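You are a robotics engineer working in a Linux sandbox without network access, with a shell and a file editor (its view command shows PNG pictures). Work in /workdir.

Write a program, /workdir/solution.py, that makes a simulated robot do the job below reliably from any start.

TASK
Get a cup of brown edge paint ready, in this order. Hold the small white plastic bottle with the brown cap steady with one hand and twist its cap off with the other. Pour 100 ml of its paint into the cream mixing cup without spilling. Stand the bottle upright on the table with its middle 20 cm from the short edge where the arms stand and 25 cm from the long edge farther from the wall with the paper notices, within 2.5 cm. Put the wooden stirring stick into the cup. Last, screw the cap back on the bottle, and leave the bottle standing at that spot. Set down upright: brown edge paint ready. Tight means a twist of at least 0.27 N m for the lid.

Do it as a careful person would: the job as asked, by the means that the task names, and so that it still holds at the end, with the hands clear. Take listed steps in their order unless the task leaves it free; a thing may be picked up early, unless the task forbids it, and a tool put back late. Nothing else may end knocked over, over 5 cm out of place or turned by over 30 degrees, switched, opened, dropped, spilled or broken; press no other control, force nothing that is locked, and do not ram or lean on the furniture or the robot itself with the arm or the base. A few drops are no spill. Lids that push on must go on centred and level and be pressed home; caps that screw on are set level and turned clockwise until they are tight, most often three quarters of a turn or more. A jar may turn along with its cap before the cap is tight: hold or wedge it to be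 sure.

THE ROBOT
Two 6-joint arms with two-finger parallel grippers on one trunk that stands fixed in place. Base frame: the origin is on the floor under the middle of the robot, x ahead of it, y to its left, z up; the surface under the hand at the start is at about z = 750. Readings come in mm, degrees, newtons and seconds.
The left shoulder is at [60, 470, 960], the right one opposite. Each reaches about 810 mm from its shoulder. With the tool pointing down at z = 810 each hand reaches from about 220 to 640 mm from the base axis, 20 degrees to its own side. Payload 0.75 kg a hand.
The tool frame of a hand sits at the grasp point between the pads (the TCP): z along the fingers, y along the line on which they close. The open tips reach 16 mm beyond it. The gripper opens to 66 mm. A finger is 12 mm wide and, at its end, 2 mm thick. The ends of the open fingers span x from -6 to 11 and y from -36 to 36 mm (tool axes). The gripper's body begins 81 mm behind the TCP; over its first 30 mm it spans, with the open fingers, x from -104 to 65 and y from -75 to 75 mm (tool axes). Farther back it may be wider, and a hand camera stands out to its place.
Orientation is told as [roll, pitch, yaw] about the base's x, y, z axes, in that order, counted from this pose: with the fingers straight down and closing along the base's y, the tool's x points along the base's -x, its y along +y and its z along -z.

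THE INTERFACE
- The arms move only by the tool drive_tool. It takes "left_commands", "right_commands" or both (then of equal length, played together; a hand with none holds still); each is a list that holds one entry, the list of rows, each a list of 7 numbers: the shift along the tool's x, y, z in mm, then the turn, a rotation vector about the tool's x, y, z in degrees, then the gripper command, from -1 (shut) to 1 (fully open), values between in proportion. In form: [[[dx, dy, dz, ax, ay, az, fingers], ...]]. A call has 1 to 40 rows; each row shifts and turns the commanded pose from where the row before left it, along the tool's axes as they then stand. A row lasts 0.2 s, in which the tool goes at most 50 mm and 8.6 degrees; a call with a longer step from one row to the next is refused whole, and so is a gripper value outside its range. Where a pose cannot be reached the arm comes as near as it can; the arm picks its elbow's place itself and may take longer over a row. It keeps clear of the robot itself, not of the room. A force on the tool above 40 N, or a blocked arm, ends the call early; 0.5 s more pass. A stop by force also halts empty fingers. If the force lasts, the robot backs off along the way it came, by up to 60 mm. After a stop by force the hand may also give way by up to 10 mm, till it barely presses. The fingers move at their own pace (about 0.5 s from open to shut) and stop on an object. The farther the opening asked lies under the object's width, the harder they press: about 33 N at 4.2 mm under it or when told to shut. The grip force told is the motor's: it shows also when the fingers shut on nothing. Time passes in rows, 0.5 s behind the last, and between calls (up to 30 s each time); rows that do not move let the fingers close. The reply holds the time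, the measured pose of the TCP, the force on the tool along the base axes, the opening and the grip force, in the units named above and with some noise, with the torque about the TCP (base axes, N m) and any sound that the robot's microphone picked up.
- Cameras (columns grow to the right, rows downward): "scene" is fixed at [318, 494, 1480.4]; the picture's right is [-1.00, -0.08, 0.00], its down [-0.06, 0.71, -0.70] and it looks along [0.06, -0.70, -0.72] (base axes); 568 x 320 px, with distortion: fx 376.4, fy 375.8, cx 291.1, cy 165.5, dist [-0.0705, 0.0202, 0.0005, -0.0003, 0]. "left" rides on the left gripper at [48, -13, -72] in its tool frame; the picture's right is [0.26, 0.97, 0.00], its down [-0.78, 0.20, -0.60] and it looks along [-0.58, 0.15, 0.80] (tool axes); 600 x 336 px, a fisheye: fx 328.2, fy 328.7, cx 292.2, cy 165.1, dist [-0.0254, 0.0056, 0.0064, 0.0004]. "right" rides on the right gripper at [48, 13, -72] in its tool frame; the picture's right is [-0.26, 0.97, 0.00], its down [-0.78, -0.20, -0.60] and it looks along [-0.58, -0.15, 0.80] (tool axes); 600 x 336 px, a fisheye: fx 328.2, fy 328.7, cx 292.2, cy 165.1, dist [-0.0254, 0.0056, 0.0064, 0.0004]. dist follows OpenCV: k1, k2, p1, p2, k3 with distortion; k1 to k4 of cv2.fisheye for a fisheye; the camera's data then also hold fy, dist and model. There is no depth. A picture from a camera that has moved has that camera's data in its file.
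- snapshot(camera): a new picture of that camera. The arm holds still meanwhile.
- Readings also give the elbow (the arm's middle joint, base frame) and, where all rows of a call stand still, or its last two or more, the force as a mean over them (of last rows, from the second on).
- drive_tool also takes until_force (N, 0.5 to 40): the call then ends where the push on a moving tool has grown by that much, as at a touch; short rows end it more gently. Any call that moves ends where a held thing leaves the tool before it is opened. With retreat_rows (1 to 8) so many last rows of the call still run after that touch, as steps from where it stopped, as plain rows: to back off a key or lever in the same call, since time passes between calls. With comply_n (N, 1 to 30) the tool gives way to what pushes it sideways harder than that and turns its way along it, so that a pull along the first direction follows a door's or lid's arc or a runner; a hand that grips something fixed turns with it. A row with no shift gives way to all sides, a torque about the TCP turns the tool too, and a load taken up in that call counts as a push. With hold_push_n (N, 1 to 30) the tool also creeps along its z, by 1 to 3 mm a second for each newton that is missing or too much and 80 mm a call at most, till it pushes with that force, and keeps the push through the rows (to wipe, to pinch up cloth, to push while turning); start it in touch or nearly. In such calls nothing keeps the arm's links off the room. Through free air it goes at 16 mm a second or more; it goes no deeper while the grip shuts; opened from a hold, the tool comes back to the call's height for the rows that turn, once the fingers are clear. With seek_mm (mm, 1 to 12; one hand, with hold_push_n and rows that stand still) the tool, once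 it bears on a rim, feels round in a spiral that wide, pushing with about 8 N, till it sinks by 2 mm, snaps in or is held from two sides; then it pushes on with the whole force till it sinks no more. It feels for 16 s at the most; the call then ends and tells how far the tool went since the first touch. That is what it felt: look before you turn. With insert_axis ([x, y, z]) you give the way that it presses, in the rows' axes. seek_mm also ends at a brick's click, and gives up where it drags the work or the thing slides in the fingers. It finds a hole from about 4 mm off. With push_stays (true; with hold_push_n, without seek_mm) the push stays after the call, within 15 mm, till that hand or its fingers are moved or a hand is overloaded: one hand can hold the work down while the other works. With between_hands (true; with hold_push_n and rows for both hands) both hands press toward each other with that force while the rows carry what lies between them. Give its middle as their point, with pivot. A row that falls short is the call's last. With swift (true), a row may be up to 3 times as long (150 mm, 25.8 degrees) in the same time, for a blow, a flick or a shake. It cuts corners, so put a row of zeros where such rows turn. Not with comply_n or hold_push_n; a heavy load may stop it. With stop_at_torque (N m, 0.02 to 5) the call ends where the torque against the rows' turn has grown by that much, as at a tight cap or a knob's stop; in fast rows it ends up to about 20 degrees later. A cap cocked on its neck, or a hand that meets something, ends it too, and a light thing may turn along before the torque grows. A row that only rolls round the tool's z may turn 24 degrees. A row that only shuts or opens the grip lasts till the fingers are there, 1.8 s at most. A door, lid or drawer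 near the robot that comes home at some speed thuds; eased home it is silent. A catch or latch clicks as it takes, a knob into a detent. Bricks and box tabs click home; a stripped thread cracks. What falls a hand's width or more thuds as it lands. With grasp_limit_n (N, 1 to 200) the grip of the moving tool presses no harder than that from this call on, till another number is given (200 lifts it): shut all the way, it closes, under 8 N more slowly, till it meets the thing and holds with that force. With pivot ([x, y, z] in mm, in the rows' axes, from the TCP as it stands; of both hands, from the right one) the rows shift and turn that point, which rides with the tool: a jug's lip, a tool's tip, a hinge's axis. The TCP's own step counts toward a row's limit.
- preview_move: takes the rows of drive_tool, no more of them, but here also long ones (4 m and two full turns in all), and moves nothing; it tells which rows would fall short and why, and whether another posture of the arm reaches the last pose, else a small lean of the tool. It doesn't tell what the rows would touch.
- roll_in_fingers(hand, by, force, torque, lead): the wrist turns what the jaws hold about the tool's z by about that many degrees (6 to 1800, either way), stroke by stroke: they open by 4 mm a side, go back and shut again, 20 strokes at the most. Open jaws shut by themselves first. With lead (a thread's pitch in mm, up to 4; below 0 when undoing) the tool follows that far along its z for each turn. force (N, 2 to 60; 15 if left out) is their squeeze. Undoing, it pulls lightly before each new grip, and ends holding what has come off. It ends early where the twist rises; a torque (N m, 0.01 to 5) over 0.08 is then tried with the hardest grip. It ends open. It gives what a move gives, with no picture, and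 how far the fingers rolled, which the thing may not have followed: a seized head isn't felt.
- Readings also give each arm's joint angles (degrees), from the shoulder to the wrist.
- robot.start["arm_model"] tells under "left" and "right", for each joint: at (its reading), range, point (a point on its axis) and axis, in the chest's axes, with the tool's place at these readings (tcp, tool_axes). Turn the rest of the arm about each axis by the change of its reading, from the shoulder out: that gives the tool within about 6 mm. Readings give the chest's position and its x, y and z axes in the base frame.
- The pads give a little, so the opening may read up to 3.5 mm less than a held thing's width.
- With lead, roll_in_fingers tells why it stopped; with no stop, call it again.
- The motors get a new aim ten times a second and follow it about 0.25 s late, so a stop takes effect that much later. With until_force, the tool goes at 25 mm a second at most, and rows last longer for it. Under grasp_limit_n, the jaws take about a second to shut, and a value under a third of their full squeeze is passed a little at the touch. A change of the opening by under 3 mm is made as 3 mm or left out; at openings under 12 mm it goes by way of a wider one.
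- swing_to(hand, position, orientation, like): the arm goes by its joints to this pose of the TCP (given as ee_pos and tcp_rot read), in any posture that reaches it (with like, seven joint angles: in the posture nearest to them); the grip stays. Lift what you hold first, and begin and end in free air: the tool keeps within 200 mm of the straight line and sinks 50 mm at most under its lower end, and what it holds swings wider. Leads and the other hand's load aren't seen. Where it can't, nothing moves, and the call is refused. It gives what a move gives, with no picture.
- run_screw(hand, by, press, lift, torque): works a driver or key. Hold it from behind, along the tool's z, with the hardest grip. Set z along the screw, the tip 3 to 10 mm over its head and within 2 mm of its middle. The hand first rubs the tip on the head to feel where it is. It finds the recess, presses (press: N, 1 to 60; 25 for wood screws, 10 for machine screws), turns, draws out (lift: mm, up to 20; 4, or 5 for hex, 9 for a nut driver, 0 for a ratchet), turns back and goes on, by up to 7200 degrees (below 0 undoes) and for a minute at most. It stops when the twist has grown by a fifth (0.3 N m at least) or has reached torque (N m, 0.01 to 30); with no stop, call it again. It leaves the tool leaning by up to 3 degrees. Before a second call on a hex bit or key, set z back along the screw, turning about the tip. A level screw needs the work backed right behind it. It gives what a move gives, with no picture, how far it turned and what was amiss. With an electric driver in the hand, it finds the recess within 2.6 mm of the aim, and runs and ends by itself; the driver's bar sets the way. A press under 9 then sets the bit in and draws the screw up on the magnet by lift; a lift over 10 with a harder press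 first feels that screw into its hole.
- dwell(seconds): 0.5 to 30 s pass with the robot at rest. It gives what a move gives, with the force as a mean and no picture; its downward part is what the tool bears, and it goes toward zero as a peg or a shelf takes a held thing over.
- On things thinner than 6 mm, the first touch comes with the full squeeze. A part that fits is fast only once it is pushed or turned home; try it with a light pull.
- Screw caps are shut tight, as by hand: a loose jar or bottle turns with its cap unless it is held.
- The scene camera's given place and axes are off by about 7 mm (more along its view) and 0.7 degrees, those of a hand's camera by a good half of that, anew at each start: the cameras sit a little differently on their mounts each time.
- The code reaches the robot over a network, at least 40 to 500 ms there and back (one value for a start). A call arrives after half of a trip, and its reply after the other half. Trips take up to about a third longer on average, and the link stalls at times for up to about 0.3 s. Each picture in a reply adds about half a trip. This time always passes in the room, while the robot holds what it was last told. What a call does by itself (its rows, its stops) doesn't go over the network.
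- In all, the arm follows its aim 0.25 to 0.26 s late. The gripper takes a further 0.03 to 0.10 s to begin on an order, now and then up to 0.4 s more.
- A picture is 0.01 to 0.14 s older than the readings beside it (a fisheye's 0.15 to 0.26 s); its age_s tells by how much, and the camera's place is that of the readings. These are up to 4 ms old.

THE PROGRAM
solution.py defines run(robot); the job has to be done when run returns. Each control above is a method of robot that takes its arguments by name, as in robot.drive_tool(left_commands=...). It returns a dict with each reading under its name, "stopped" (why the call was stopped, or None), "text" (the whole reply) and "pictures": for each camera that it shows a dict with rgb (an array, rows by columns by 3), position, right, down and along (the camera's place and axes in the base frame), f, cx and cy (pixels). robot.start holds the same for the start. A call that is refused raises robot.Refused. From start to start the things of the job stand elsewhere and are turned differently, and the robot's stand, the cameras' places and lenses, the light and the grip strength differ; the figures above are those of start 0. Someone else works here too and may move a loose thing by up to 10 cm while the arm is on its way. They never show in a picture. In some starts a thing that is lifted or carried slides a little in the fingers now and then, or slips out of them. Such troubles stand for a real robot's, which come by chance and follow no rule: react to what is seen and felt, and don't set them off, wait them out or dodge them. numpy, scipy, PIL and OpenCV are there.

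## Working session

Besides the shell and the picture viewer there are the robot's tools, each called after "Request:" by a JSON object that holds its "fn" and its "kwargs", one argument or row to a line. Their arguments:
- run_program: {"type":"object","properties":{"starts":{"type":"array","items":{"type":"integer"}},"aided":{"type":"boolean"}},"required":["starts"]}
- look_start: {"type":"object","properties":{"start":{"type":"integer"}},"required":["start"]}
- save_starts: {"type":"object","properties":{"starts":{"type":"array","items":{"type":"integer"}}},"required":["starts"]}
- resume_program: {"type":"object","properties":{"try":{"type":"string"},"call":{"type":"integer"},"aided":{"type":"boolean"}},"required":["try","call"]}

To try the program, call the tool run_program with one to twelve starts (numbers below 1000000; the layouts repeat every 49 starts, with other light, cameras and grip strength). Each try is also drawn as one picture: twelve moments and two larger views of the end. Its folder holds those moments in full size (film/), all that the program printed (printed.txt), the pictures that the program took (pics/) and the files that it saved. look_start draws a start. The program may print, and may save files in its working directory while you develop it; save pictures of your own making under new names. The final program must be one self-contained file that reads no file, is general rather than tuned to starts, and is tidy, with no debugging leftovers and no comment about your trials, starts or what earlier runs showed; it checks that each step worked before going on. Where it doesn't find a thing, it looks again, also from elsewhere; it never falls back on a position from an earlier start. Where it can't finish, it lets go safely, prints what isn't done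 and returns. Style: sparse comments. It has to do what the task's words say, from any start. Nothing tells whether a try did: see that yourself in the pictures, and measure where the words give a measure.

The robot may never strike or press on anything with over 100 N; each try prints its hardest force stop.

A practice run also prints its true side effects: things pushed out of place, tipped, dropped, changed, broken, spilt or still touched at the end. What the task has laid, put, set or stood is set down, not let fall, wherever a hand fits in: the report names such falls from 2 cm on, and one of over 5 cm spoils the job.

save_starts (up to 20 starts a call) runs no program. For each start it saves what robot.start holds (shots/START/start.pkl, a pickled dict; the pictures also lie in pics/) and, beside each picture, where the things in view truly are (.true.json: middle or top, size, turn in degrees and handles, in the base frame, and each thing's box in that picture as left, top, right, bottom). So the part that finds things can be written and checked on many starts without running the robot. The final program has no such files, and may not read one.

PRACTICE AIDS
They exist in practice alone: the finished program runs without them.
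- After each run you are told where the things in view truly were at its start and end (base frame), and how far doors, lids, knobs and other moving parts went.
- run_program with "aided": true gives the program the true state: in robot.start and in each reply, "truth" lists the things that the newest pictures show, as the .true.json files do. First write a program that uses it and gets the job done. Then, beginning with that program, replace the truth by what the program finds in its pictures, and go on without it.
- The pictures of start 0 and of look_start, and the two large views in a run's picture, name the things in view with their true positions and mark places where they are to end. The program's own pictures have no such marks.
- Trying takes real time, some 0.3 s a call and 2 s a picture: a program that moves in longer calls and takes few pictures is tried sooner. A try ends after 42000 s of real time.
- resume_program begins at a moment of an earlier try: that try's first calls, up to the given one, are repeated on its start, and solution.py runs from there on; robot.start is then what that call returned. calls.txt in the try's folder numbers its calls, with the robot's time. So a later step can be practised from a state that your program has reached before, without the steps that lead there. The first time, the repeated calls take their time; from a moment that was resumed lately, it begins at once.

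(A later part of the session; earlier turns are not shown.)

```bash
cd /workdir; cat dev/shapes.py dev/plan.py
```

```text
class Lathe:
    """Outlines of a round thing as seen from eye; heights count along axis from origin, which may be many places."""

    def __init__(self, origin, axis, eye, sight=None):
        self.origin, self.axis = np.asarray(origin, float)[..., None, :], np.asarray(axis, float)
        self.high = (eye - self.origin) @ self.axis
        flat = eye - self.origin - self.high[..., None] * self.axis
        self.off = np.maximum(np.linalg.norm(flat, axis=-1), 1e-6)
        self.near = flat / self.off[..., None]
        self.side = np.cross(self.axis, self.near)
        self.sight = sight or (np.median(self.high), np.median(self.off))

    def spoke(self, angle):
        return np.cos(angle)[..., None] * self.near + np.sin(angle)[..., None] * self.side

    def limb(self, r, h, flare=0.0):
        return np.arccos(np.clip((r + flare * (self.high - h)) / self.off, -0.995, 0.995))

    def arc(self, r, h, first, last, n, kind=ANY):
        angle = first + (last - first) * (np.arange(n) + 0.5) / n
        middle, spoke = self.origin + h * self.axis, self.spoke(angle)
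        P = middle + r * spoke
        return P, self.spoke(angle + np.pi / 2), P - 0.05 * r * spoke, np.full((*P.shape[:-1], 1), kind)

    def near_arc(self, r, h, n, kind=ANY, share=1.0):
        return self.arc(r, h, -share * self.limb(r, h), share * self.limb(r, h), n, kind)

    def far_arc(self, r, h, n, kind=ANY):
        return self.arc(r, h, self.limb(r, h), 2 * np.pi - self.limb(r, h), n, kind)

    def walls(self, r0, h0, r1, h1, n, kind=ANY):
        flare = (r1 - r0) / (h1 - h0)
        spoke = self.spoke(self.limb(r0, h0, flare) * np.repeat([1, -1], n))
        t = np.tile((np.arange(n) + 0.5) / n, 2)[:, None]
        middle = self.origin + (h0 + t * (h1 - h0)) * self.axis
        P = middle + (r0 + t * (r1 - r0)) * spoke
        return P, self.axis + flare * spoke, middle, np.full((*P.shape[:-1], 1), kind)


# The bottle's heights count from its mouth, the cup's from its rim, the cap's from its middle.
TABLE, BOTTLE, CUP = 750.0, 148.0, 90.0
PLATFORM = np.array([[-200.0, -620, 767], [172, 620, 833]])
CAP_SEAT, CUP_FLOOR = -5.0, 2.5


def cap_outline(lathe, h=0.0):
    if lathe.sight[0] < h + 8:
        return join(lathe.walls(16.5, h - 7, 16.5, h + 5, 6), lathe.near_arc(16.0, h + 8, 14))
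    return join(lathe.far_arc(16.1, h + 7.8, 26), lathe.walls(16.5, h - 8, 16.5, h + 6, 4))


def ring_outline(lathe, fine):
    if not fine:
        return lathe.near_arc(15.8, -17.6, 16, DARK_LINE, 0.9)
    up = 1 if lathe.sight[0] > -17.6 else -1
    return join(lathe.near_arc(16.4, -17.6 - 0.6 * up, 24, DARK_IN), lathe.near_arc(14.0, -17.6 + 0.9 * up, 24, LIGHT_IN, 0.9))


def body_outline(lathe):
    parts = [lathe.walls(28, -146, 28, -47, 12), lathe.walls(27.4, -42, 15.4, -22, 5)]
    if lathe.sight[0] > 30 + lathe.sight[1]:
        parts[1] = lathe.arc(27.6, -44, lathe.limb(28, -44), lathe.limb(28, -44) + 0.7, 5)
        parts.append(lathe.arc(27.6, -44, -lathe.limb(28, -44), -lathe.limb(28, -44) - 0.7, 5))
    if lathe.sight[0] > -100:
        parts.append(lathe.near_arc(27.5, -148, 8))
    return join(*parts)


def bottle_outline(lathe, capped):
    high, off = lathe.sight
    close = math.hypot(high, off) < 170
    if capped:
        edge = lathe.near_arc(16.4, -18.2, 14, DARK_IN, 0.9)
        return join(cap_outline(lathe, CAP_SEAT), edge, body_outline(lathe))
    if high > 0.3 * off:
        neck = join(lathe.near_arc(13.0, 0, 16, DARK_IN), lathe.far_arc(13.7, 0, 12), lathe.walls(14, -15, 14, -1, 3))
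    else:
        neck = join(lathe.walls(14, -15, 14, -1, 5), lathe.near_arc(14, 0, 10))
    return join(ring_outline(lathe, close and abs(high) > 0.4 * off), neck, body_outline(lathe))


def cup_outline(lathe):
    return join(lathe.far_arc(35.0, 0, 30), lathe.near_arc(33.5, 0, 20, DARK_IN, 0.9),
                lathe.walls(28, -90, 35, 0, 10), lathe.near_arc(28, -90, 12))


def stick_outline(x, z=TABLE + 3.5):
    along, side = rz(x[2])[:, 0], rz(x[2])[:, 1]
    middle = np.array([x[0], x[1], z])
    return join(*[segment(middle + s * 7 * side - 66 * along, middle + s * 7 * side + 66 * along, -s * side, 16, ANY) for s in (1, -1)],
                *[segment(middle + s * 75 * along - 3 * side, middle + s * 75 * along + 3 * side, -s * along, 4, ANY) for s in (1, -1)])


def corner_points(x):
    """The table's corner, and a point on its long and on its short edge."""
    return np.array([x[0], x[1], TABLE]) + [0 * UP, 220 * rz(x[2])[:, 0], -220 * rz(x[3])[:, 1]]


def corner_outline(x):
    corner, *ends = corner_points(x)
    return join(*[segment(corner + (end - corner) / 22, end, unit(other - corner), 40, LIGHT_IN) for end, other in (ends, ends[::-1])])


FINGER_EDGES = (((6.5, 0.2, 16.4), (-0.4, 0.2, 16.5), 8), ((-2.5, 0.47, 13.9), (-19.84, 5.18, -35), 20),
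                ((8.77, 3.31, 14), (15.65, 17.78, -20), 20))
FINGER = np.array([(-2, 0, 17), (8, 0, 17), (9, 4, 17), (-21, 4.5, -35), (17, 19, -20), (22, 30, -50), (-30, 30, -55), (-30, 7, -55)])


def calibrate_mount(picture, p, R, width):
    """A hand camera's true place and axes in the tool frame, from the edges of the fingers."""
    view = View(picture, None)
    P, T, inner, kinds = join(*[segment(np.add(a, [0, width / 2, 0]) * [1, s, 1], np.add(b, [0, width / 2, 0]) * [1, s, 1], 0, n, DARK_IN)
                                for s in (1, -1) for a, b, n in FINGER_EDGES])
    inner = np.sign(P * [0, 1, 0]) * (width / 2 + 3) + [3, 0, 0]
    P, T, inner = P @ R.T + p, T @ R.T, inner @ R.T + p
    uv = view.project(P)
    normal = unit(view.project(P + 0.1 * T) - uv)[:, ::-1] * [1, -1]
    normal *= 2 * np.sign(((uv - view.project(inner)) * normal).sum(1))[:, None]
    grey = cv2.GaussianBlur(np.log(view.rgb.mean(-1) + 15), (0, 0), 1.2)
    shifts = grid(0, [15] * 3, 1.25)
    shifts = shifts[np.linalg.norm(shifts, axis=1) < 16]
    uv = view.project(P - shifts[:, None])
    best = np.clip(view.sample(uv + normal, grey) - view.sample(uv - normal, grey), -0.1, 0.4).mean(1).argmax()

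    def outline(x):
        return (P - view.eye - x[:3]) @ rot(x[3:]) + view.eye, T, (inner - view.eye - x[:3]) @ rot(x[3:]) + view.eye, kinds

    x = fit(view, outline, [*shifts[best], 0, 0, 0], [8, 8, 8, 0.5, 0.5, 0.5], (6, 4, 3, 3), np.zeros(6), 8.0).x
    return (view.eye + x[:3] - p) @ R, view.R @ rot(-x[3:]) @ R


Sighting = collections.namedtuple("Sighting", "place axis share spread")


def find_round(view, outline, places, step, axis, check):
    """Where a round thing's outline fits best, or None."""
    best = None
    sigma = [20, 20, np.ptp(places[:, 2]) / 2 + (4.0 if view.fisheye else 0.3), *[2.5 if view.fisheye else 0.5] * 2]
    for place in search(view, lambda P: outline(Lathe(P, axis, view.eye)), places, step, 5):
        pixels, sight = step * view.f[0] / norm(place - view.eye), Lathe(place, axis, view.eye).sight
        x, _, share, spread = fit(view, lambda x: outline(Lathe(x[:3], lean(axis, x[3:]), view.eye, sight)), [*place, 0, 0],
                                  sigma, (max(3, round(1.5 * pixels)), 3, 2, 2))
        if share > (best.share if best else 0.5) and check(Lathe(x[:3], lean(axis, x[3:]), view.eye)):
            best = Sighting(x[:3], lean(axis, x[3:]), share, spread)
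    return best


def is_brown(colour, white):
    r, g, b = colour / white
    return bool(g < 0.7 and r > 1.05 * g and r > 1.05 * b and g > 0.8 * b)


def find_bottle(view, places, step, capped, axis=UP):
    def check(lathe):
        white = view.colour(lathe.arc(23, -35, -1, 1, 9)[0])
        if capped:
            return any(is_brown(view.colour(lathe.arc(r, CAP_SEAT + h, -1, 1, 9)[0]), white) for r, h in ((16.5, 2), (10, 8)))
        return not view.colour(lathe.near_arc(15.8, -17.6, 9, share=0.7)[0]).mean() > 0.93 * white.mean()

    return find_round(view, lambda lathe: bottle_outline(lathe, capped), places, step, axis, check)


def find_cup(view, places, step):
    def check(lathe):
        wall = view.colour(lathe.far_arc(32, -10, 12)[0])
        return bool(wall.mean() > 0.3 * np.percentile(view.rgb, 95) and wall.max() < 1.6 * wall.min())

    return find_round(view, cup_outline, places, step, UP, check)


def plan_view(view, centre, half, step, z):
    """The picture laid flat at height z, with rows along y and columns along x, and which of it is in sight."""
    x, y = np.meshgrid(*[np.arange(c - half, c + half + 0.1, step) for c in centre[:2]])
    P = np.stack([x, y, np.full(x.shape, z)], -1)
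    return P, view.sample(view.project(P)), view.sees(P)


def find_stick(view, centre, half, allowed):
    """The stick's middle and heading, as x, y and degrees, or None."""
    P, rgb, seen = plan_view(view, centre, half, 2.0, TABLE + 3)
    allowed = allowed(P)
    seen &= allowed
    warm = np.log((rgb[..., 0] + 15) / (rgb[..., 2] + 15))
    ground = cv2.medianBlur(np.clip(128 + 100 * warm, 0, 255).astype(np.uint8), 25) / 100.0 - 1.28
    warm = (np.clip(warm - ground, 0, 0.3) * seen * (rgb[..., 1] > 0.55 * rgb[..., 0])).astype(np.float32)
    u, v = np.meshgrid(*[np.arange(-50, 51) * 2.0] * 2)
    candidates = []
    for heading in range(0, 180, 4):
        a, b = np.abs(np.tensordot(rz(heading)[:2, :2].T, [u, v], 1))
        core, around = (a < 74) & (b < 5.5), (a < 98) & (b < 20) & ((a > 79) | (b > 11))
        score = cv2.filter2D(warm, -1, (core / core.sum() - 1.5 * around / around.sum()).astype(np.float32)) * allowed
        candidates.append((score.max(), *P.reshape(-1, 3)[score.argmax(), :2], heading))
    score, *x = max(candidates)
    found = fit(view, stick_outline, x, [6, 6, 3], (5 if view.fisheye else 2, 3, 2))
    find_stick.share = score, found.share  #D
    return found.x if score > 0.05 and found.share > 0.4 else None


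def find_handle(view, rim):
    """The upper end of a stick that leans in the cup, or None."""
    warm, best = np.log((view.rgb[..., 0] + 15) / (view.rgb[..., 2] + 15)), (0.1, None)
    for azimuth, slew, foot in itertools.product(range(0, 360, 6), (-50, -25, 0, 25, 50), (24, 10)):
        low = rim - foot * rz(azimuth + slew)[:, 0] - (CUP - CUP_FLOOR) * UP
        along = unit(rim + 31 * rz(azimuth)[:, 0] - low)
        P = low + np.arange(85, 146, 5.0)[:, None] * along
        beside = 14 * unit(np.cross(along, view.eye - rim))
        middle, *sides = [view.sample(view.project(P + s * beside), warm) for s in (0, 1, -1)]
        score = (np.clip(middle - np.max(sides, 0), 0, 0.3) * view.sees(P)).mean()
        if score > best[0]:
            best = score, low + 150 * along
    find_handle.score = best[0]  #D
    return best[1]


def line_scores(view, P, outward, signed=True):
    """How sharp a step of brightness runs along each row of points P; a signed one is darker outward."""
    uv = view.project(P)
    normal = unit(np.gradient(uv, axis=-2))[..., ::-1] * [1, -1]
    pixels = ((view.project(P + outward) - uv) * normal).sum(-1, keepdims=True)
    normal *= np.sign(pixels) * np.maximum(1.2, 0.6 * np.abs(pixels))
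    a, b, c, d = [view.sample(uv + t * normal, view.grey) for t in (-3, -1, 1, 3)]
    beside = np.maximum(np.abs(a - b), np.abs(c - d))
    step = (b - c - beside / 2) / 0.3 if signed else (np.abs(b - c) - beside) / 0.08
    return (np.clip(step, 0, 1) * (view.sees(P, uv) & view.sees(P, uv + 2 * normal))).sum(-1)


def lines(x, y, z):
    return np.stack(np.broadcast_arrays(x, y, z), -1)


def hide_platform(view):
    """The platform's front runs beside the table's edge and must not be taken for it."""
    front = PLATFORM[1, 0]
    x, z = front + np.arange(-28, 29.0), PLATFORM[0 if view.eye[0] > front else 1, 2]
    score = line_scores(view, lines(x[:, None], np.arange(-600, 601, 8.0), z), [-1, 0, 0])
    peaks = (score > max(0.45 * score.max(), 8)) & (score >= np.roll(score, -1))
    front = x[peaks.argmax()] + 8 if peaks.any() and not view.fisheye else front + 5
    for y in np.arange(PLATFORM[0, 1], PLATFORM[1, 1], 40):
        view.hide_hull(np.array(list(itertools.product((60, front), (y, y + 42), PLATFORM[:, 2]))))


def find_corner(view, guess, reach, step, headings):
    """The table's heading, the corner of its near short and left long edge, and how well each of the two shows."""
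    offsets, run = np.arange(-reach, reach + 0.1, step)[:, None], np.arange(0, 400 if view.fisheye else 700, 8.0)
    best = []
    for heading in headings:
        R = rz(heading)
        # Seen toward the robot, the steel mirrors the dark platform, so that edge may be the darker side.
        short = line_scores(view, lines(offsets, -run, 0) @ R.T + guess, -step * R[:, 0], view.eye[0] < 400)
        long = line_scores(view, lines(run, offsets, 0) @ R.T + guess, step * R[:, 1])
        corner = guess + R @ [offsets[short.argmax(), 0], offsets[long.argmax(), 0], 0]
        best.append((heading, corner, np.array([short.max(), long.max()])))
    return max(best, key=lambda found: np.sqrt(found[2]).sum())


def cup_radius(level):
    return 26.5 + 7 * level / CUP


def millilitres(level):
    a, b = cup_radius(CUP_FLOOR), cup_radius(level)
    return math.pi * (level - CUP_FLOOR) * (a * a + a * b + b * b) / 3000


def paint_level(view, rim, axis):
    """The height above the table at which the cup's far wall meets the paint, or None where that is not in sight."""
    lathe, levels = Lathe(rim, axis, view.eye), np.arange(CUP_FLOOR, 70, 0.25)
    spokes = lathe.spoke(np.radians(np.arange(110, 251, 4.0)))
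    P = rim + (levels - CUP)[:, None, None] * axis + cup_radius(levels)[:, None, None] * spokes
    ray = view.eye - P
    through = P + ray * (((rim - P) @ axis) / (ray @ axis))[..., None] - rim
    seen = view.sees(P) & (np.linalg.norm(through, axis=-1) < 31.5)
    if seen[len(levels) // 2].sum() < 10:
        return None
    red = cv2.GaussianBlur(np.log((view.rgb[..., 0] + 20) / (view.rgb[..., 1] + 20)), (0, 0), 0.8)
    red -= np.median(view.sample(view.project(lathe.far_arc(33, -8, 30)[0]), red))
    above, below = [view.sample(view.project(P + s * axis), 3 * red - view.grey) for s in (1.8, -1.8)]
    painted = np.clip(view.sample(view.project(P - 5 * axis), red) / 0.12, 0, 1)
    score = (np.clip(below - above, 0, 0.9) * painted * seen).sum(1) / np.maximum(seen.sum(1), 12)
    paint_level.last = score.max(), seen[score.argmax()].sum()  #D
    if score.max() < 0.12:
        return CUP_FLOOR
    weight = np.maximum(score - 0.6 * score.max(), 0) * (np.abs(levels - levels[score.argmax()]) < 4)
    return float(weight @ levels / weight.sum())


class Room:
    """Where the things are, and how the arms get round them."""

    def __init__(self, robot):
        self.robot, self.left, self.right = robot, Arm(robot, "left"), Arm(robot, "right")
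        self.left.other, self.right.other = self.right, self.left
        self.arms = {"left": self.left, "right": self.right}
        self.mouth = self.cup = self.stick = self.handle = None
        self.setbacks, self.dice = 0, np.random.default_rng(0)

    def gap(self, arm, q, other, width=None, load=None, touching=()):
        balls = arm.balls(q, width, load)
        low = balls[:BODY_BALLS] if "table" in touching else balls
        outside = np.maximum(np.maximum(PLATFORM[0] - balls[:, :3], balls[:, :3] - PLATFORM[1]), 0)
        # Beyond the strip of table that the job uses lie other things, to be passed well above.
        floor = TABLE + np.clip(-330 - low[:, 1], 0, 110)
        gaps = [2 * (low[:, 2] - low[:, 3] - floor).min() + 5, (np.linalg.norm(outside, axis=1) - balls[:, 3]).min() + 8]
        if "arm" not in touching:
            gaps.append(ball_gap(balls, other) - 5)
        if self.cup is not None and "cup" not in touching:
            gaps.append(post_gap(balls, self.cup, 35))
        if self.mouth is not None and "bottle" not in (*touching, arm.holds, arm.other.holds):
            gaps += [post_gap(balls, self.mouth + 3 * UP, 17), post_gap(balls, self.mouth - 36 * UP, 28)]
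        if self.handle is not None:
            gaps.append(post_gap(balls, self.handle, 28))
        return min(gaps)

    def rank(self, arm, choices, need=10, want=40, start=None, other=None, bent=0, **how):
        """Of choices (cost, poses, tag), the one with the best joint path, as (cost, path, tag), or None; bent asks for a side of the wrist."""
        other, best = arm.other.balls() if other is None else other, None
        # After a setback, other ways and narrower ones are tried, too.
        need, whim = need * (1 - 0.2 * self.setbacks), lambda: 5 * self.setbacks * self.dice.uniform(-1, 1)
        paths = [(cost + whim() + arm.strain(path) + 0.02 * np.abs(path[0] - arm.goal).sum(), path, tag)
                 for cost, poses, tag in choices for path in arm.traces(poses, start) if bent * path[-1][4] >= 0]
        for cost, path, tag in sorted(paths, key=lambda choice: choice[0]):
            if best and cost >= best[0]:
                break
            gap = want
            for q in path[::-1]:
                gap = min(gap, self.gap(arm, q, other, **how))
                if gap < need:
                    break
            if gap >= need and (not best or cost + want - gap < best[0]):
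                best = cost + want - gap, path, tag
                self.last_gap = gap  #D
        return best

    def plan(self, arm, choices, purpose, **how):
        best = self.rank(arm, choices, **how)
        if best is None:
            raise Stuck(f"the {arm.name} hand finds no clear way to {purpose}")
        note("plan", purpose, round(best[0]), "gap", round(self.last_gap), best[1][-1].round())  #D
        return best[1:]

    def way(self, arm, q, paths):
        """The best of these joint paths to q, if one is clear."""
        other, best = arm.other.balls(), None
        ends = [self.gap(arm, end, other) for end in (arm.goal, q)]
        for length, path in sorted(((np.abs(np.diff(path, axis=0)) @ [1, 1, 1, 0.3, 0.3, 0.3]).sum(), np.array(path).tolist()) for path in paths):
            if best and length >= best[0]:
                break
            steps = arm.pace(path, 25, 10)
            places = np.array([arm.fk(step)[0] for step in steps])
            wanted = np.minimum(45, np.min([end + 0.25 * np.linalg.norm(places - arm.fk(at)[0], axis=1)
                                            for end, at in zip(ends, (arm.goal, q))], 0))
            gaps = np.array([self.gap(arm, step, other) for step in steps])
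            cost = length + 6 * max((wanted - gaps).max(), 0)
            if gaps.min() > min(12, min(ends) - 4) and (not best or cost < best[0]):
                best = cost, path

    def travel(self, arm, q):
        home = arm.folded(-15)
        roundabout = (a + b[1:] for a, b in itertools.product(list(arm.detours(arm.goal, home))[::4], list(arm.detours(home, q))[::3]))
        path = self.way(arm, q, arm.detours(arm.goal, q)) or self.way(arm, q, roundabout)
        if not path:
            raise Stuck(f"the {arm.name} hand finds no clear way")
        self.check(arm, arm.follow(path[1:], speed=36, turn=8))

    def check(self, arm, stopped):
        if stopped:
            raise Stuck(f"the {arm.name} hand was stopped: {stopped}")

    def park(self, arm):
        """Fold the arm where it hides least of the table from the scene camera."""
        eye, table = np.array(self.robot.start["pictures"]["scene"]["position"]), grid([450, -40, TABLE + 50], [250, 250, 0], 50)
        self.travel(arm, max(map(arm.folded, (10, -15, 35)), key=lambda q: in_sight(eye, table, arm.balls(q)).mean()))

    def viewpoints(self, arm, target, distances, rises, azimuths, spots=((0, -0.17),)):
        """Tool poses from which the hand's camera has the target at one of those spots of its picture."""
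        eye, axes = arm.camera
        for spot, distance, rise, azimuth in itertools.product(spots, distances, rises, azimuths):
            ray, back = unit([*spot, 1]) @ axes, rz(azimuth) @ ry(-rise)[:, 0]
            first = between(ray, -back)
            for spin in range(0, 360, 20):
                R = rot(spin * back) @ first
                if R[2, 2] < -0.15:
                    yield target + distance * back - R @ eye, R
```

```bash
cd /workdir; cat dev/job.py dev/wrap.py
```

```text
class Estimate:
    """A Kalman filter for each arm's joint and camera offsets, the scene camera's error and the places of fixed things."""

    HAND = [1, 0.7, 1.2, 2.3, 2.3, 2.8, 0.4, 0.4, 0.4]
    SIGMA = {"left": HAND, "right": HAND, "scene": [7, 7, 9, 0.7, 0.7, 0.7], "bottle": [300, 300], "cup": [300, 300], "table": [300, 300, 60]}

    def __init__(self):
        ends = itertools.accumulate(map(len, self.SIGMA.values()))
        self.part = {name: slice(end - len(sigma), end) for end, (name, sigma) in zip(ends, self.SIGMA.items())}
        self.P = np.diag(np.concatenate(list(self.SIGMA.values())) ** 2)
        self.x = np.zeros(len(self.P))

    def __getitem__(self, name):
        return self.x[self.part[name]]

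    def doubt(self, name):
        return np.diag(np.concatenate([np.multiply(sigma, part == name) for part, sigma in self.SIGMA.items()]) ** 2)

    def loosen(self, name, share):
        self.P = self.P + share**2 * self.doubt(name)

    def update(self, misfit, noise, anew=None):
        """Take in a measurement whose misfit(state) is zero but for noise, unless it is too unlikely."""
        x, P = self.x, self.P + self.doubt(anew) if anew else self.P
        for _ in range(3):
            r = misfit(x)
            H = np.stack([(misfit(x + 0.01 * e) - r) / 0.01 for e in np.eye(len(x))], 1)
            weight, surprise = np.linalg.inv(H @ P @ H.T + noise), H @ (x - self.x) - r
            gain = P @ H.T @ weight
            x = self.x + gain @ surprise
        self.last = surprise, surprise @ weight @ surprise  #D
        if surprise @ weight @ surprise > 28:
            return False
        keep = np.eye(len(x)) - gain @ H
        self.x, self.P = x, keep @ P @ keep.T + gain @ noise @ gain.T
        return True


class Watch(Room):
    """Finds the things and the table's spot, and keeps their places up to date."""

    HEIGHT = {"bottle": TABLE + BOTTLE, "cup": TABLE + CUP}

    def __init__(self, robot):
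        super().__init__(robot)
        pictures = robot.start["pictures"]
        scene = View(pictures["scene"], "scene")
        self.known, self.scene, self.shifts = Estimate(), (scene.eye, scene.R), 0
        self.capped, self.cup_home, self.faults = True, None, []
        for arm in self.arms.values():
            arm.camera = calibrate_mount(pictures[arm.name], arm.p, arm.R, arm.width)

    def camera_pose(self, camera, state):
        error = state[self.known.part[camera]]
        if camera == "scene":
            return self.scene[0] + error[:3], self.scene[1] @ rot(error[3:])
        arm = self.arms[camera]
        p, R = arm.forward(arm.q + error[:6])
        R = R @ rot(error[6:])
        return p + R @ arm.camera[0], arm.camera[1] @ R.T

    def look(self, camera, cap=False):
        view = View(self.robot.snapshot(camera=camera)["pictures"][camera], camera)
        view.eye, view.R = self.camera_pose(camera, self.known.x)
        for arm in self.arms.values():
            if arm.name == camera:
                hide_hand(view, arm, arm.p, arm.R, cap)
                self.known.loosen(camera, 0.03)
            else:
                view.hide_balls(arm.balls()[:-len(arm.load) if arm.holds == "bottle" else None])
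        return view

    def learn(self, view, name, misfit, noise):
        """Take in a sighting with its misfit(eye, turn, place) and set the view right; gives the turn that took, or None."""
        def under(state):
            eye, R = self.camera_pose(view.camera, state)
            return misfit(eye, R.T @ view.R, state[self.known.part[name]])

        taken = self.known.update(under, noise)
        note("learn", view.camera, name, taken, self.known.last[0].round(1), round(self.known.last[1], 1))  #D
        if not taken:
            if not self.known.update(under, noise, anew=name):
                return None
            self.shifts += 1
        for arm in self.arms.values():
            arm.offset = self.known[arm.name][:6].copy()
            arm.p, arm.R = arm.fk(arm.q)
        before = view.R
        view.eye, view.R = self.camera_pose(view.camera, self.known.x)
        return view.R.T @ before

    def learn_round(self, view, name, found):
        """Take in a sighting of the standing bottle or cup; gives it as seen from the corrected view."""
        ray = found.place - view.eye
        noise = found.spread + np.diag([*[0.8 + 0.002 * norm(ray)] * 3, *[0.6 if view.fisheye else 3] * 2]) ** 2
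        noise[:3, :3] += np.outer(ray, ray) * 0.012**2

        def misfit(eye, turn, place):
            return np.r_[eye + turn @ ray - [*place, self.HEIGHT[name]], np.degrees(np.array(across(UP)) @ turn @ found.axis)]

        turn = self.learn(view, name, misfit, noise)
        if turn is None:
            return None
        if name == "cup" or self.cup is not None:
            self.cup = np.r_[self.known["cup"], self.HEIGHT["cup"]]
        if name == "bottle":
            self.mouth = np.r_[self.known["bottle"], self.HEIGHT["bottle"]]
        return found._replace(place=view.eye + turn @ ray, axis=turn @ found.axis)

    def learn_corner(self, view, found):
        rays = corner_points(found.x) - view.eye

        def misfit(eye, turn, table):
            turned = rays @ turn.T
            corner, long, short = eye + turned * (TABLE - eye[2]) / turned[:, 2:]
            return np.r_[corner[:2] - table[:2], bearing(long - corner) - table[2], bearing(short - corner) + 90 - table[2]]

        self.learn(view, "table", misfit, found.spread + np.diag([*[0.8 + 0.003 * norm(rays[0])] * 2, 0.3, 0.3]) ** 2)

    def field(self, arm):
        """What the hand's camera has in sight, in the tool frame."""
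        view = View(self.robot.start["pictures"][arm.name], arm.name)
        view.eye, view.R = arm.camera
        hide_hand(view, arm, np.zeros(3), np.eye(3))
        return view

    def peer(self, arm, poses, points, unlike=()):
        """Look from the one of those poses that shows most of the points and is turned well away from those in unlike."""
        field, other, choices = self.field(arm), arm.other.balls(), []
        if self.mouth is not None:
            other = np.vstack([other, bottle_balls(self.mouth, UP)])
        for p, R in poses:
            seen = field.sees((points - p) @ R) & in_sight(p + R @ field.eye, points, other)
            likeness = sum(max(0, np.trace(R.T @ used) - 1) for used in unlike)
            choices.append((80 - 80 * seen.mean() + 25 * likeness, [(p, R)], None))
        self.travel(arm, self.plan(arm, choices, "look", need=25, want=50)[0][0])
        return self.look(arm.name)

    def scan(self, shows, arm):
        """Whether shows(view) holds for the scene camera, or else for the hand's camera at one place or another."""
        if shows(self.look("scene")):
            return True
        found = False
        for place in ((420, -60), (350, 80), (560, 60), (560, -140), (340, -200)):
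            with contextlib.suppress(Stuck):
                target = np.array([*place, TABLE + 50])
                poses = self.viewpoints(arm, target, (300, 360), (60, 75), range(0, 360, 30))
                found = found or bool(shows(self.peer(arm, poses, grid(target, [120, 120, 0], 40))))
        self.park(arm)
        return found

    def places(self, view, name, near, reach):
        """Where the thing's top may seem to be, given how little is known of a hand camera's tilt."""
        tilt = math.sqrt(np.diag(self.known.P)[self.known.part[view.camera]][4])
        return grid([*near[:2], self.HEIGHT[name]], [reach, reach, 12 * tilt * view.fisheye], [5, 5, 8])

    def spot_bottle(self, view, near=(475, -30), reach=340):
        found = find_bottle(view, self.places(view, "bottle", near, reach), 5, self.capped)
        return found and self.learn_round(view, "bottle", found)

    def spot_cup(self, view, near=(475, -30), reach=340, share=0.5):
        places = self.places(view, "cup", near, reach)
        if "bottle" not in (self.left.holds, self.right.holds):
            view.hide_balls(bottle_balls(self.mouth, UP))
            places = places[np.linalg.norm((places - self.mouth)[:, :2], axis=1) > 58]
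        found = find_cup(view, places, 5)
        return found and found.share > share and self.learn_round(view, "cup", found)

    def spot_stick(self, view, near=(450, -30), reach=380):
        view.hide_balls(bottle_balls(self.mouth, UP))
        view.hide_balls(chain(self.cup - 15 * UP, self.cup - 65 * UP, [36, 33, 30]))
        found = find_stick(view, near, reach, lambda P: self.on_table(P, 0, 600))
        self.stick = self.stick if found is None else found
        return found is not None

    def seek(self, name, arm):
        if not self.scan(getattr(self, "spot_" + name), arm):
            raise Stuck(f"the {name} is not to be found")

    def cup_moved(self, view=None):
        """Whether the view shows that the cup was shifted, or None if it does not show the cup."""
        before = self.cup
        return norm(self.cup - before) > 8 if self.spot_cup(view or self.look("scene"), self.cup, 130, 0.65) else None

    def sight_bottle(self, arm, reach):
        """Measure the standing bottle from close by."""
        view = self.look(arm.name)
        for half, high, step in ((min(reach, 10), 4, 2), (min(reach, 36), 9, 3), (reach, 5, 5))[:1 + (reach > 10) + (reach > 36)]:
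            found = find_bottle(view, grid(self.mouth, [half, half, high], step), step, self.capped)
            if found and (found.share > 0.65 or half == reach):
                break
        found = found and self.learn_round(view, "bottle", found)
        if found:
            self.mouth = found.place
            note("sight", arm.name, self.mouth, np.degrees(found[1][:2]), round(found.share, 2), "tool", (found[0] - arm.p) @ arm.R, "dq", arm.offset.round(1))  #D
        return bool(found)

    def calibrate(self, arm):
        """Look at bottle and cup from several sides, which tells how far the arm's readings are off."""
        used, sightings = [], 0
        while sightings < 7 and len(used) < 6:
            points = np.vstack([grid(self.mouth - 60 * UP, [32, 32, 80], [32, 32, 80]), grid(self.cup - 40 * UP, [35, 35, 45], [35, 35, 45])])
            poses = self.viewpoints(arm, points.mean(0), (250, 330), (30, 42, 54), range(0, 360, 30), ((0, -0.17),))
            view = self.peer(arm, poses, points, used)
            used.append(arm.R)
            sightings += bool(self.spot_bottle(view, self.mouth, 60)) + bool(self.spot_cup(view, self.cup, 60, 0.65))
        note("dq", len(used), arm.offset.round(1), np.sqrt(np.diag(self.known.P))[self.known.part[arm.name]][:6].round(1))  #D

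    def find_table(self):
        for guess in ((230, 130), (240, -10), (330, 230)):
            corner, heading = np.array([*guess, TABLE]), 0
            for distance in (330, 210, 210):
                # From over the table, the shelf below it stays out of sight.
                poses = self.viewpoints(self.left, corner + rz(heading) @ [25, -35, 0], [distance], [89], [0], ((0, -0.17), (0, 0.1)))
                view = self.peer(self.left, poses, corner_outline([*corner[:2], heading, heading])[0])
                hide_platform(view)
                heading, place, _ = find_corner(view, corner, 200, 5.0, np.arange(-60, 61, 1.5))
                found = fit(view, corner_outline, [*place[:2], heading, heading], [10, 10, 3, 3], (10, 6, 3, 2), floor=6.0)
                note("corner", found.x, found.met[:40].sum(), found.met[40:].sum())  #D
                if found.met.reshape(2, -1).sum(1).min() < 10:
                    break
                if distance < 300 and norm(found.x[:2] - corner[:2]) < 25:
                    return self.learn_corner(view, found)
                corner, heading = np.array([*found.x[:2], TABLE]), found.x[2:].mean()
        raise Stuck("the table's corner is not to be found")

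    def bottle_put(self, mouth):
        self.mouth, self.known["bottle"][:] = mouth, mouth[:2]
        self.known.loosen("bottle", 0.01)

    def survey(self):
        for _ in range(3):
            self.known, self.shifts, self.cup = Estimate(), 0, None
            self.seek("bottle", self.right)
            self.seek("cup", self.left)
            self.park(self.right)
            self.calibrate(self.left)
            self.find_table()
            self.park(self.left)
            self.calibrate(self.right)
            self.park(self.right)
            view = self.look("scene")
            self.spot_bottle(view, self.mouth, 130)
            self.spot_cup(view, self.cup, 130, 0.65)
            note("survey", self.mouth, self.cup, self.known["table"], self.spot(), self.shifts)  #D
            # A thing that was shifted meanwhile may have been taken for an error of the arm.
            if not self.shifts:
                break
        self.cup_home = self.cup

    def table(self):
        return np.r_[self.known["table"][:2], TABLE], rz(self.known["table"][2])

    def on_table(self, P, margin, width):
        corner, R = self.table()
        u, v = np.moveaxis((P - corner) @ R, -1, 0)[:2]
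        return (u > margin) & (v < -margin) & (v > -width)

    def spot(self):
        corner, R = self.table()
        return corner + R @ [200, -250, BOTTLE]


def hide_hand(view, arm, p, R, but_cap=False):
    for side in (1, -1):
        view.hide_hull((FINGER + [0, arm.width / 2, 0]) * [1, side, 1] @ R.T + p)
    if arm.holds == "cap" and not but_cap:
        lathe = Lathe(p + R @ arm.load[0, :3], R[:, 2], view.eye)
        view.hide_hull(np.vstack([lathe.arc(17.5, h, 0, 2 * np.pi, 20)[0] for h in (-8.5, 8.5)]))


import pickle,glob,traceback,time
np.set_printoptions(precision=2,suppress=True,linewidth=200)
RESUME=None
class Log:
    def __init__(s,robot,n=0):
        s.r=robot; s.Refused=robot.Refused; s.start=robot.start; s.n=n; s.log={}; s.clock=0; s.truth={}; s.keep('start',{},robot.start)
    def keep(s,name,k,o):
        s.log[s.n]=(name,k,{**o,'pictures':{c:{a:b for a,b in p.items() if a!='rgb'} for c,p in o.get('pictures',{}).items()}})
        s.clock=o.get('clock',s.clock)
        for t in o.get('truth',[]): s.truth[t['name']]=t
    def __getattr__(s,name):
        def g(**k):
            s.n+=1; o=getattr(s.r,name)(**k); s.keep(name,k,o)
            if o.get('stopped'): note('STOPPED',name,o['stopped'])
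            if o.get('sound'): note('SOUND',o['sound'])
            if name=='snapshot' and o.get('truth'):
                NOTES.append('      '+k['camera']+' truth '+' '.join(f"{t['name'].split()[-1]}{[round(v) for v in t['centre']]}/{round(t.get('tilt',0))}" for t in o['truth'] if t['name'] in('brown paint bottle','lid','mixing cup','stirring stick')))
            return o
        return g
NOTES=[]; LOG=None; MARKS={}
def note(*a): NOTES.append(f'#{LOG.n} {LOG.clock:.0f}s '+' '.join(str(round(float(x),2)) if isinstance(x,(float,np.floating)) else str(x) for x in a).replace('array',''))
def state(j): return pickle.dumps(({k:(v.__dict__ if k=='known' else v) for k,v in j.__dict__.items() if k not in('robot','left','right','arms')},[{k:v for k,v in a.__dict__.items() if k not in('robot','other','reply')} for a in(j.left,j.right)],LOG.n))
_init,_attempt,_run=Job.__init__,Job.attempt,run
def init(job,robot):
    if not RESUME: return _init(job,robot)
    d,arms,LOG.n=pickle.loads(pickle.load(open(f'/workdir/runs/{RESUME[0]}/marks.pkl','rb'))[RESUME[1]])
    job.__dict__.update(d); job.known=Estimate(); job.known.__dict__.update(d['known']); job.robot=LOG; job.left,job.right=Arm.__new__(Arm),Arm.__new__(Arm); job.arms=dict(left=job.left,right=job.right)
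    for a,o,s in zip((job.left,job.right),(job.right,job.left),arms): a.__dict__.update(s); a.robot=LOG; a.other=o; a.reply={'clock':0,'stopped':None}
    pics=pickle.load(open(f'/workdir/runs/{RESUME[0]}/log.pkl','rb'))[0][2]['pictures']
    LOG.start={**robot.start,'pictures':{c:{**p,'rgb':np.zeros((320,568,3) if c=='scene' else (336,600,3),np.uint8)} for c,p in pics.items()}}
def attempt(job,step):
    name=step.__name__
    if RESUME and not MARKS and name!=RESUME[-1]: return True
    MARKS[name]=state(job); note('=====',name); print(name,LOG.n,end='; ')
    return _attempt(job,step)
Job.__init__,Job.attempt=init,attempt
def run(robot):
    global LOG
    LOG=Log(robot); t0=time.process_time()
    try: _run(LOG)
    finally:
        note('cpu',time.process_time()-t0)
        pickle.dump(LOG.log,open('log.pkl','wb')); pickle.dump(MARKS,open('marks.pkl','wb')); open('notes.txt','w').write('\n'.join(NOTES)+'\n')
```

```bash
cd /workdir; sed -n 1,290p dev/steps.py
```

```text
GRASP, PITCHES, CAP_DEPTH, STICK_GRIP = 72.0, (9, 14), 7.0, 57.0
DOSE, TWIST, WRIST_SPRING, HOOK = 100.0, 0.43, 0.19, 11.0
TILTS = np.array([0, 15, 30, 45, 55, 62, 70, 78, 86, 94, 102, 114.0])
HELD_ML = np.array([[40, 52, 60, 68, 72, 76, 80, 84, 88, 92, 96, 100, 104, 114], [320, 285, 260, 238, 223, 200, 166, 127, 89, 55, 28, 14, 6, -14.0]])


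def withdrawn(R, length):
    """The way back from a grip on the bottle, along which the hand's camera keeps it in sight."""
    if R[2, 2] < -0.5:
        return length * unit(UP - 3 * R[:, 2] * [1, 1, 0])
    return max(0, 0.5 * length - 15) * UP - length * unit(R[:, 2] * [1, 1, 0])


class Job(Watch):
    def side_grasps(self, mouth, pitches):
        """Level grips of the left hand on the bottle; pitches holds a cost for each pitch of the hand."""
        for off, pitch in itertools.product(range(-80, 81, 3), pitches):
            R = aim(bearing(mouth - self.left.shoulder) + off, pitch)
            yield 0.1 * abs(off) + pitches[pitch], [(mouth - GRASP * UP + withdrawn(R, back), R) for back in (85, 48, 20, -5)], R

    def grasp_cost(self, mouth, pitches=PITCHES):
        grasps = self.side_grasps(mouth, dict(zip(pitches, pitches)))
        best = self.rank(self.left, grasps, need=6, bent=-1, width=66, load=NOTHING, touching=("bottle", "arm"))
        return best[0] if best else 200

    def cap_grasps(self, leans, wrist=None):
        arm, cap = self.right, self.mouth + CAP_SEAT * UP
        for lean in leans:
            for heading in bearing(cap - arm.shoulder) + (np.arange(-30, 31, 15) if lean else np.arange(0, 360, 4)):
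                R = aim(heading, 90 - lean)
                poses = [(cap - CAP_DEPTH * R[:, 2] + withdrawn(R, back), R) for back in (70, 30, 0)]
                q = arm.ik(*poses[-1], np.array([0, 0, 0, 0, 90, 0]))
                if q is not None:
                    yield lean + (0 if wrist is None else 3 * abs(q[5] - wrist)), poses, R

    def under_right(self, mouth, margin=0):
        return norm((mouth - self.right.shoulder)[:2]) < 556 - margin

    def free_places(self, near):
        """Places on the table that are clear of the cup, the stick and the bottle's spot, the nearest first."""
        places = grid([*near[:2], TABLE], [240, 240, 0], 12)
        away = lambda point: np.linalg.norm((places - point)[:, :2], axis=1)
        good = self.on_table(places, 60, 330) & (away(self.cup) > 105) & (away(self.spot()) > 40)
        if self.handle is None and self.left.holds != "stick" and self.scan(self.spot_stick, self.right):
            good &= np.all([away(point) > 45 for point in stick_outline(self.stick)[0]], 0)
        order = np.argsort(away(near) + np.maximum(0, 160 - away(self.cup)))
        return places[order[good[order]]]

    def work_spot(self):
        """The nearest free place for the bottle's mouth that suits both hands."""
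        for place in self.free_places(self.mouth) + BOTTLE * UP:
            if self.under_right(place, 16) and norm((place - self.left.shoulder)[:2]) < 735 and self.grasp_cost(place) < 42:
                return place
        raise Stuck("there is no free place for the bottle")

    def close_on_bottle(self, arm, widths):
        arm.relax()
        arm.grip(0)
        note("closed", arm.name, arm.width)  #D
        if not widths[0] < arm.width < widths[1]:
            arm.grip(66)
            return False
        arm.mouth, arm.up = (self.mouth - arm.p) @ arm.R, UP @ arm.R
        arm.holds, arm.load = "bottle", bottle_balls(arm.mouth, arm.up)
        self.bottle_put(self.mouth)
        self.look(arm.name)  #D
        return True

    def find_again(self, name, arm):
        self.park(arm)
        self.seek(name, arm)

    def take_bottle(self):
        arm = self.left
        arm.grip(66)
        for _ in range(6):
            aimed = self.mouth.copy()
            # The hand's pitch on the bottle stays till that stands at its spot, so it has to suit the spot, too.
            pitches = {pitch: self.grasp_cost(self.spot(), [pitch]) for pitch in PITCHES}
            path, R = self.plan(arm, self.side_grasps(aimed, pitches), "the bottle", need=4, bent=-1, touching=("bottle",))
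            self.travel(arm, path[0])
            if not self.sight_bottle(arm, 130):
                self.find_again("bottle", arm)
                continue
            if self.cup_moved() or norm((self.mouth - aimed)[:2]) > 15:
                continue
            for back, reach in ((48, 10), (24, 10), (-2, 0)):
                self.check(arm, arm.go(self.mouth - GRASP * UP + withdrawn(R, back), R, speed=10, settle=1.0))
                if reach and not self.sight_bottle(arm, reach):
                    break
            else:
                if self.close_on_bottle(arm, (46, 58)):
                    return
            self.back_off(arm)
        raise Stuck("the bottle could not be gripped")

    def back_off(self, arm, length=85):
        p, R = arm.fk(arm.goal)
        poses = [(p + withdrawn(R, back), R) for back in np.linspace(0, length, 7)]
        path = next((path for n in (7, 6, 5, 4) for path in arm.traces(poses[:n], arm.goal)), None)
        self.check(arm, arm.follow(path, speed=12) if path else "out of reach")

    def reach_cap(self, leans, wrist=None):
        """Bring the open right hand round the cap."""
        arm = self.right
        for _ in range(6):
            aimed = self.mouth.copy()
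            path, R = self.plan(arm, self.cap_grasps(leans, wrist), "the cap", touching=("bottle", "arm"))
            self.travel(arm, path[0])
            if not self.sight_bottle(arm, 130):
                self.find_again("bottle", arm)
                continue
            if norm((self.mouth - aimed)[:2]) > 15:
                continue
            for back, tolerance in ((35, 1.0), (0, 0.7), (0, 0.5), (0, 0.5)):
                target = self.mouth + CAP_SEAT * UP - CAP_DEPTH * R[:, 2] + withdrawn(R, back)
                if norm((target - arm.p) * [1, 1, 0.5]) < 0.7:
                    break
                self.check(arm, arm.go(target, R, speed=8, settle=tolerance))
                arm.relax()
                if not self.sight_bottle(arm, 10):
                    break
            if norm(self.mouth + CAP_SEAT * UP - CAP_DEPTH * R[:, 2] - arm.p) < 2.5:
                return
            self.back_off(arm, 50)
        raise Stuck("the cap could not be reached")

    def upright(self, arm):
        R = arm.fk(arm.goal)[1]
        return between(R @ arm.up, UP) @ R

    def carries(self, arm, end, turn):
        """Poses that take the bottle upright to end, past the cup or over it."""
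        p, R = arm.fk(arm.goal)
        start, R = p + R @ arm.mouth, self.upright(arm)
        for lift in (28, 120):
            z = max(TABLE + BOTTLE + lift, min(start[2], end[2]))
            n = int(max(norm(end - start) / 25, abs(turn) / 8)) + 2
            places = [(*start[:2], z)], np.linspace((*start[:2], z), (*end[:2], z), n)[1:], np.linspace((*end[:2], z), end, 4)[1:]
            turns = [0, *np.linspace(0, turn, n)[1:], turn, turn, turn]
            yield lift / 5, [(place - rz(a) @ R @ arm.mouth, rz(a) @ R) for place, a in zip(np.vstack(places), turns)]

    def carry(self, arm, place):
        """Stand the held bottle with its mouth at place, and keep hold of it."""
        def choices():
            for turn in range(-100, 101, 4):
                R = rz(turn) @ self.upright(arm)
                poses = [(place - R @ arm.mouth + withdrawn(R, back), R) for back in (-4, 45, 85)]
                away = self.rank(arm, [(0, poses, None)], need=4, width=66, load=NOTHING, touching=("arm", "bottle"))
                for cost, poses in self.carries(arm, place + 15 * UP, turn) if away else ():
                    yield cost + 0.05 * abs(turn) + away[0], poses, None

        path, _ = self.plan(arm, choices(), "carry the bottle", need=5, start=arm.goal, touching=("table",))
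        self.check(arm, arm.follow(path, speed=18, turn=4))
        arm.settle(1.5)
        self.look(arm.name)  #D
        if not self.press_down(arm, 20, 40):
            raise Stuck("the bottle does not come to rest on the table")
        self.bottle_put(arm.p + arm.R @ arm.mouth)

    def press_down(self, arm, first, most):
        """Lower the hand till it falls short of its command, and tell whether it did."""
        p = arm.fk(arm.goal)[0]
        for depth in range(first, most + 1, 3):
            self.check(arm, arm.go(p - depth * UP, least=0, speed=4, free=False))
            note("down", depth, (arm.p - p).round(1), arm.force.round())  #D
            if arm.p[2] > p[2] - depth + 3.5:
                arm.relax()
                return True
        return False

    def let_go(self, arm):
        arm.relax()
        arm.grip(66, rows=2)
        arm.holds, arm.load = None, NOTHING
        self.back_off(arm, 85 if arm is self.left else 50)

    def carry_by_cap(self, place):
        arm = self.right
        self.reach_cap((0, 15, 30, 45))
        if not self.close_on_bottle(arm, (28, 36)):
            raise Stuck("the bottle could not be taken by its cap")
        self.carry(arm, place)
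        self.let_go(arm)
        self.sight_bottle(arm, 36)
        self.park(arm)

    def hindrance(self, cup):
        """How much a cup at that place would hinder the left hand at the bottle's spot."""
        self.cup, actual = cup, self.cup
        cost = self.grasp_cost(self.spot()) if norm((cup - self.spot())[:2]) > 75 else 200
        self.cup = actual
        return cost

    def cup_shifts(self, arm):
        """Ways to take the cup by its rim and set it a little aside."""
        things = np.vstack([self.mouth, *stick_outline(self.stick)[0]])
        for shift in (length * rz(azimuth)[:, 0] for length in (35, 90) for azimuth in range(0, 360, 30)):
            way = np.linspace(self.cup, self.cup + shift, 4)[1:]
            gaps = np.linalg.norm((way[:, None] - things)[..., :2], axis=-1).min(0)
            if gaps[0] < 75 or gaps[1:].min() < 38 or not self.on_table(way[-1], 45, 330):
                continue
            cost = self.hindrance(way[-1]) + norm(shift)
            for lean, off, side in itertools.product((15, 30, 45), (-30, 0, 30), (1, -1)) if cost < 200 else ():
                R = aim(bearing(self.cup - arm.shoulder) + off, 90 - lean)
                out = side * R[:, 1]
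                p = self.cup + 33.3 * out - 12 * UP - 8 * R[:, 2]
                places = p + withdrawn(R, 120) - 20 * out, p + 42 * UP, p, p + 7 * UP, p + shift + 7 * UP, p + shift, p + shift + 50 * UP
                yield cost + 0.3 * abs(lean - 30), [(place, R) for place in places], shift

    def shift_cup(self, arm, path, shift):
        arm.grip(66)
        self.travel(arm, path[0])
        if self.cup_moved(self.look(arm.name)):
            return
        arm.grip(26)
        for q in path[1:3]:
            self.check(arm, arm.go(*arm.fk(q), speed=10, settle=1.5))
        arm.relax()
        level = arm.p[2]
        try:
            arm.grip(0, grasp_limit_n=20)
            self.look(arm.name)  #D
            self.check(arm, arm.follow(path[3:5], speed=5))
            self.check(arm, arm.go([*arm.fk(path[5])[0][:2], level], speed=3, settle=1.5))
            self.look(arm.name)  #D
        finally:
            arm.relax()
            arm.grip(26, rows=3, grasp_limit_n=200)
        self.check(arm, arm.go(*arm.fk(path[6]), speed=8))
        arm.grip(66)
        self.cup = self.cup + shift
        self.known.loosen("cup", 1)

    def make_room(self):
        """Set the cup aside, by less than 5 cm if that will do, where it leaves the left hand no way to the bottle's spot."""
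        for _ in range(4):
            if self.hindrance(self.cup) < (64 if norm(self.cup - self.cup_home) < 15 else 150):
                return
            arms = [arm for arm in self.arms.values() if not arm.holds]
            self.seek("stick", arms[0])
            plans = [(self.rank(arm, self.cup_shifts(arm), width=26, touching=("cup",)), arm) for arm in arms]
            best, arm = min(plans, key=lambda plan: plan[0][0] if plan[0] else math.inf)
            if not best:
                return
            note("cup shift", arm.name, round(best[0]), self.cup, best[2])  #D
            self.shift_cup(arm, *best[1:])
            self.find_again("cup", arm)

    def hold_bottle(self):
        """End with the left hand holding the bottle on the table, where the right hand can stand over it."""
        arm, place = self.left, None
        if not arm.holds:
            if self.capped and self.grasp_cost(self.mouth) > 48:
                self.carry_by_cap(self.work_spot())
            place = None if self.under_right(self.mouth) else self.work_spot()
            self.take_bottle()
        if not self.under_right(self.mouth) or self.bottle_lifted():
            self.carry(arm, self.work_spot() if place is None else place)

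    def bottle_lifted(self):
        return norm(self.left.p + self.left.R @ self.left.mouth - self.mouth) > 15

    def roll(self, angle, step=8.0, **options):
        """Turn the right hand about its own axis, clockwise from above."""
        arm, rows = self.right, math.ceil(abs(angle) / step)
        arm.goal = arm.goal + [0, 0, 0, 0, 0, angle]
        return arm.play(arm.cmd + np.outer(np.arange(1, rows + 1) / rows, [0, 0, 0, 0, 0, angle]), **options)

    def shift_grip(self, angle):
        arm = self.right
        arm.relax()
        arm.grip(50, rows=2)
        self.check(arm, self.roll(angle))
        arm.grip(0)

    def pull_cap(self):
        """Lift the cap, unless the bottle follows it."""
        arm, p, level = self.right, self.right.p, self.left.p[2]
        for lift in (10, 18, 26):
            stopped = arm.go(p + lift * UP, speed=4, free=False)
            note("pulled", arm.p - p, self.left.p[2] - level)  #D
            if stopped or self.left.p[2] > level + 2.5:
                break
            if arm.p[2] > p[2] + 11 and arm.width > 28:
                arm.holds, self.capped = "cap", False
                return True
        arm.go(p, speed=4, free=False)
```

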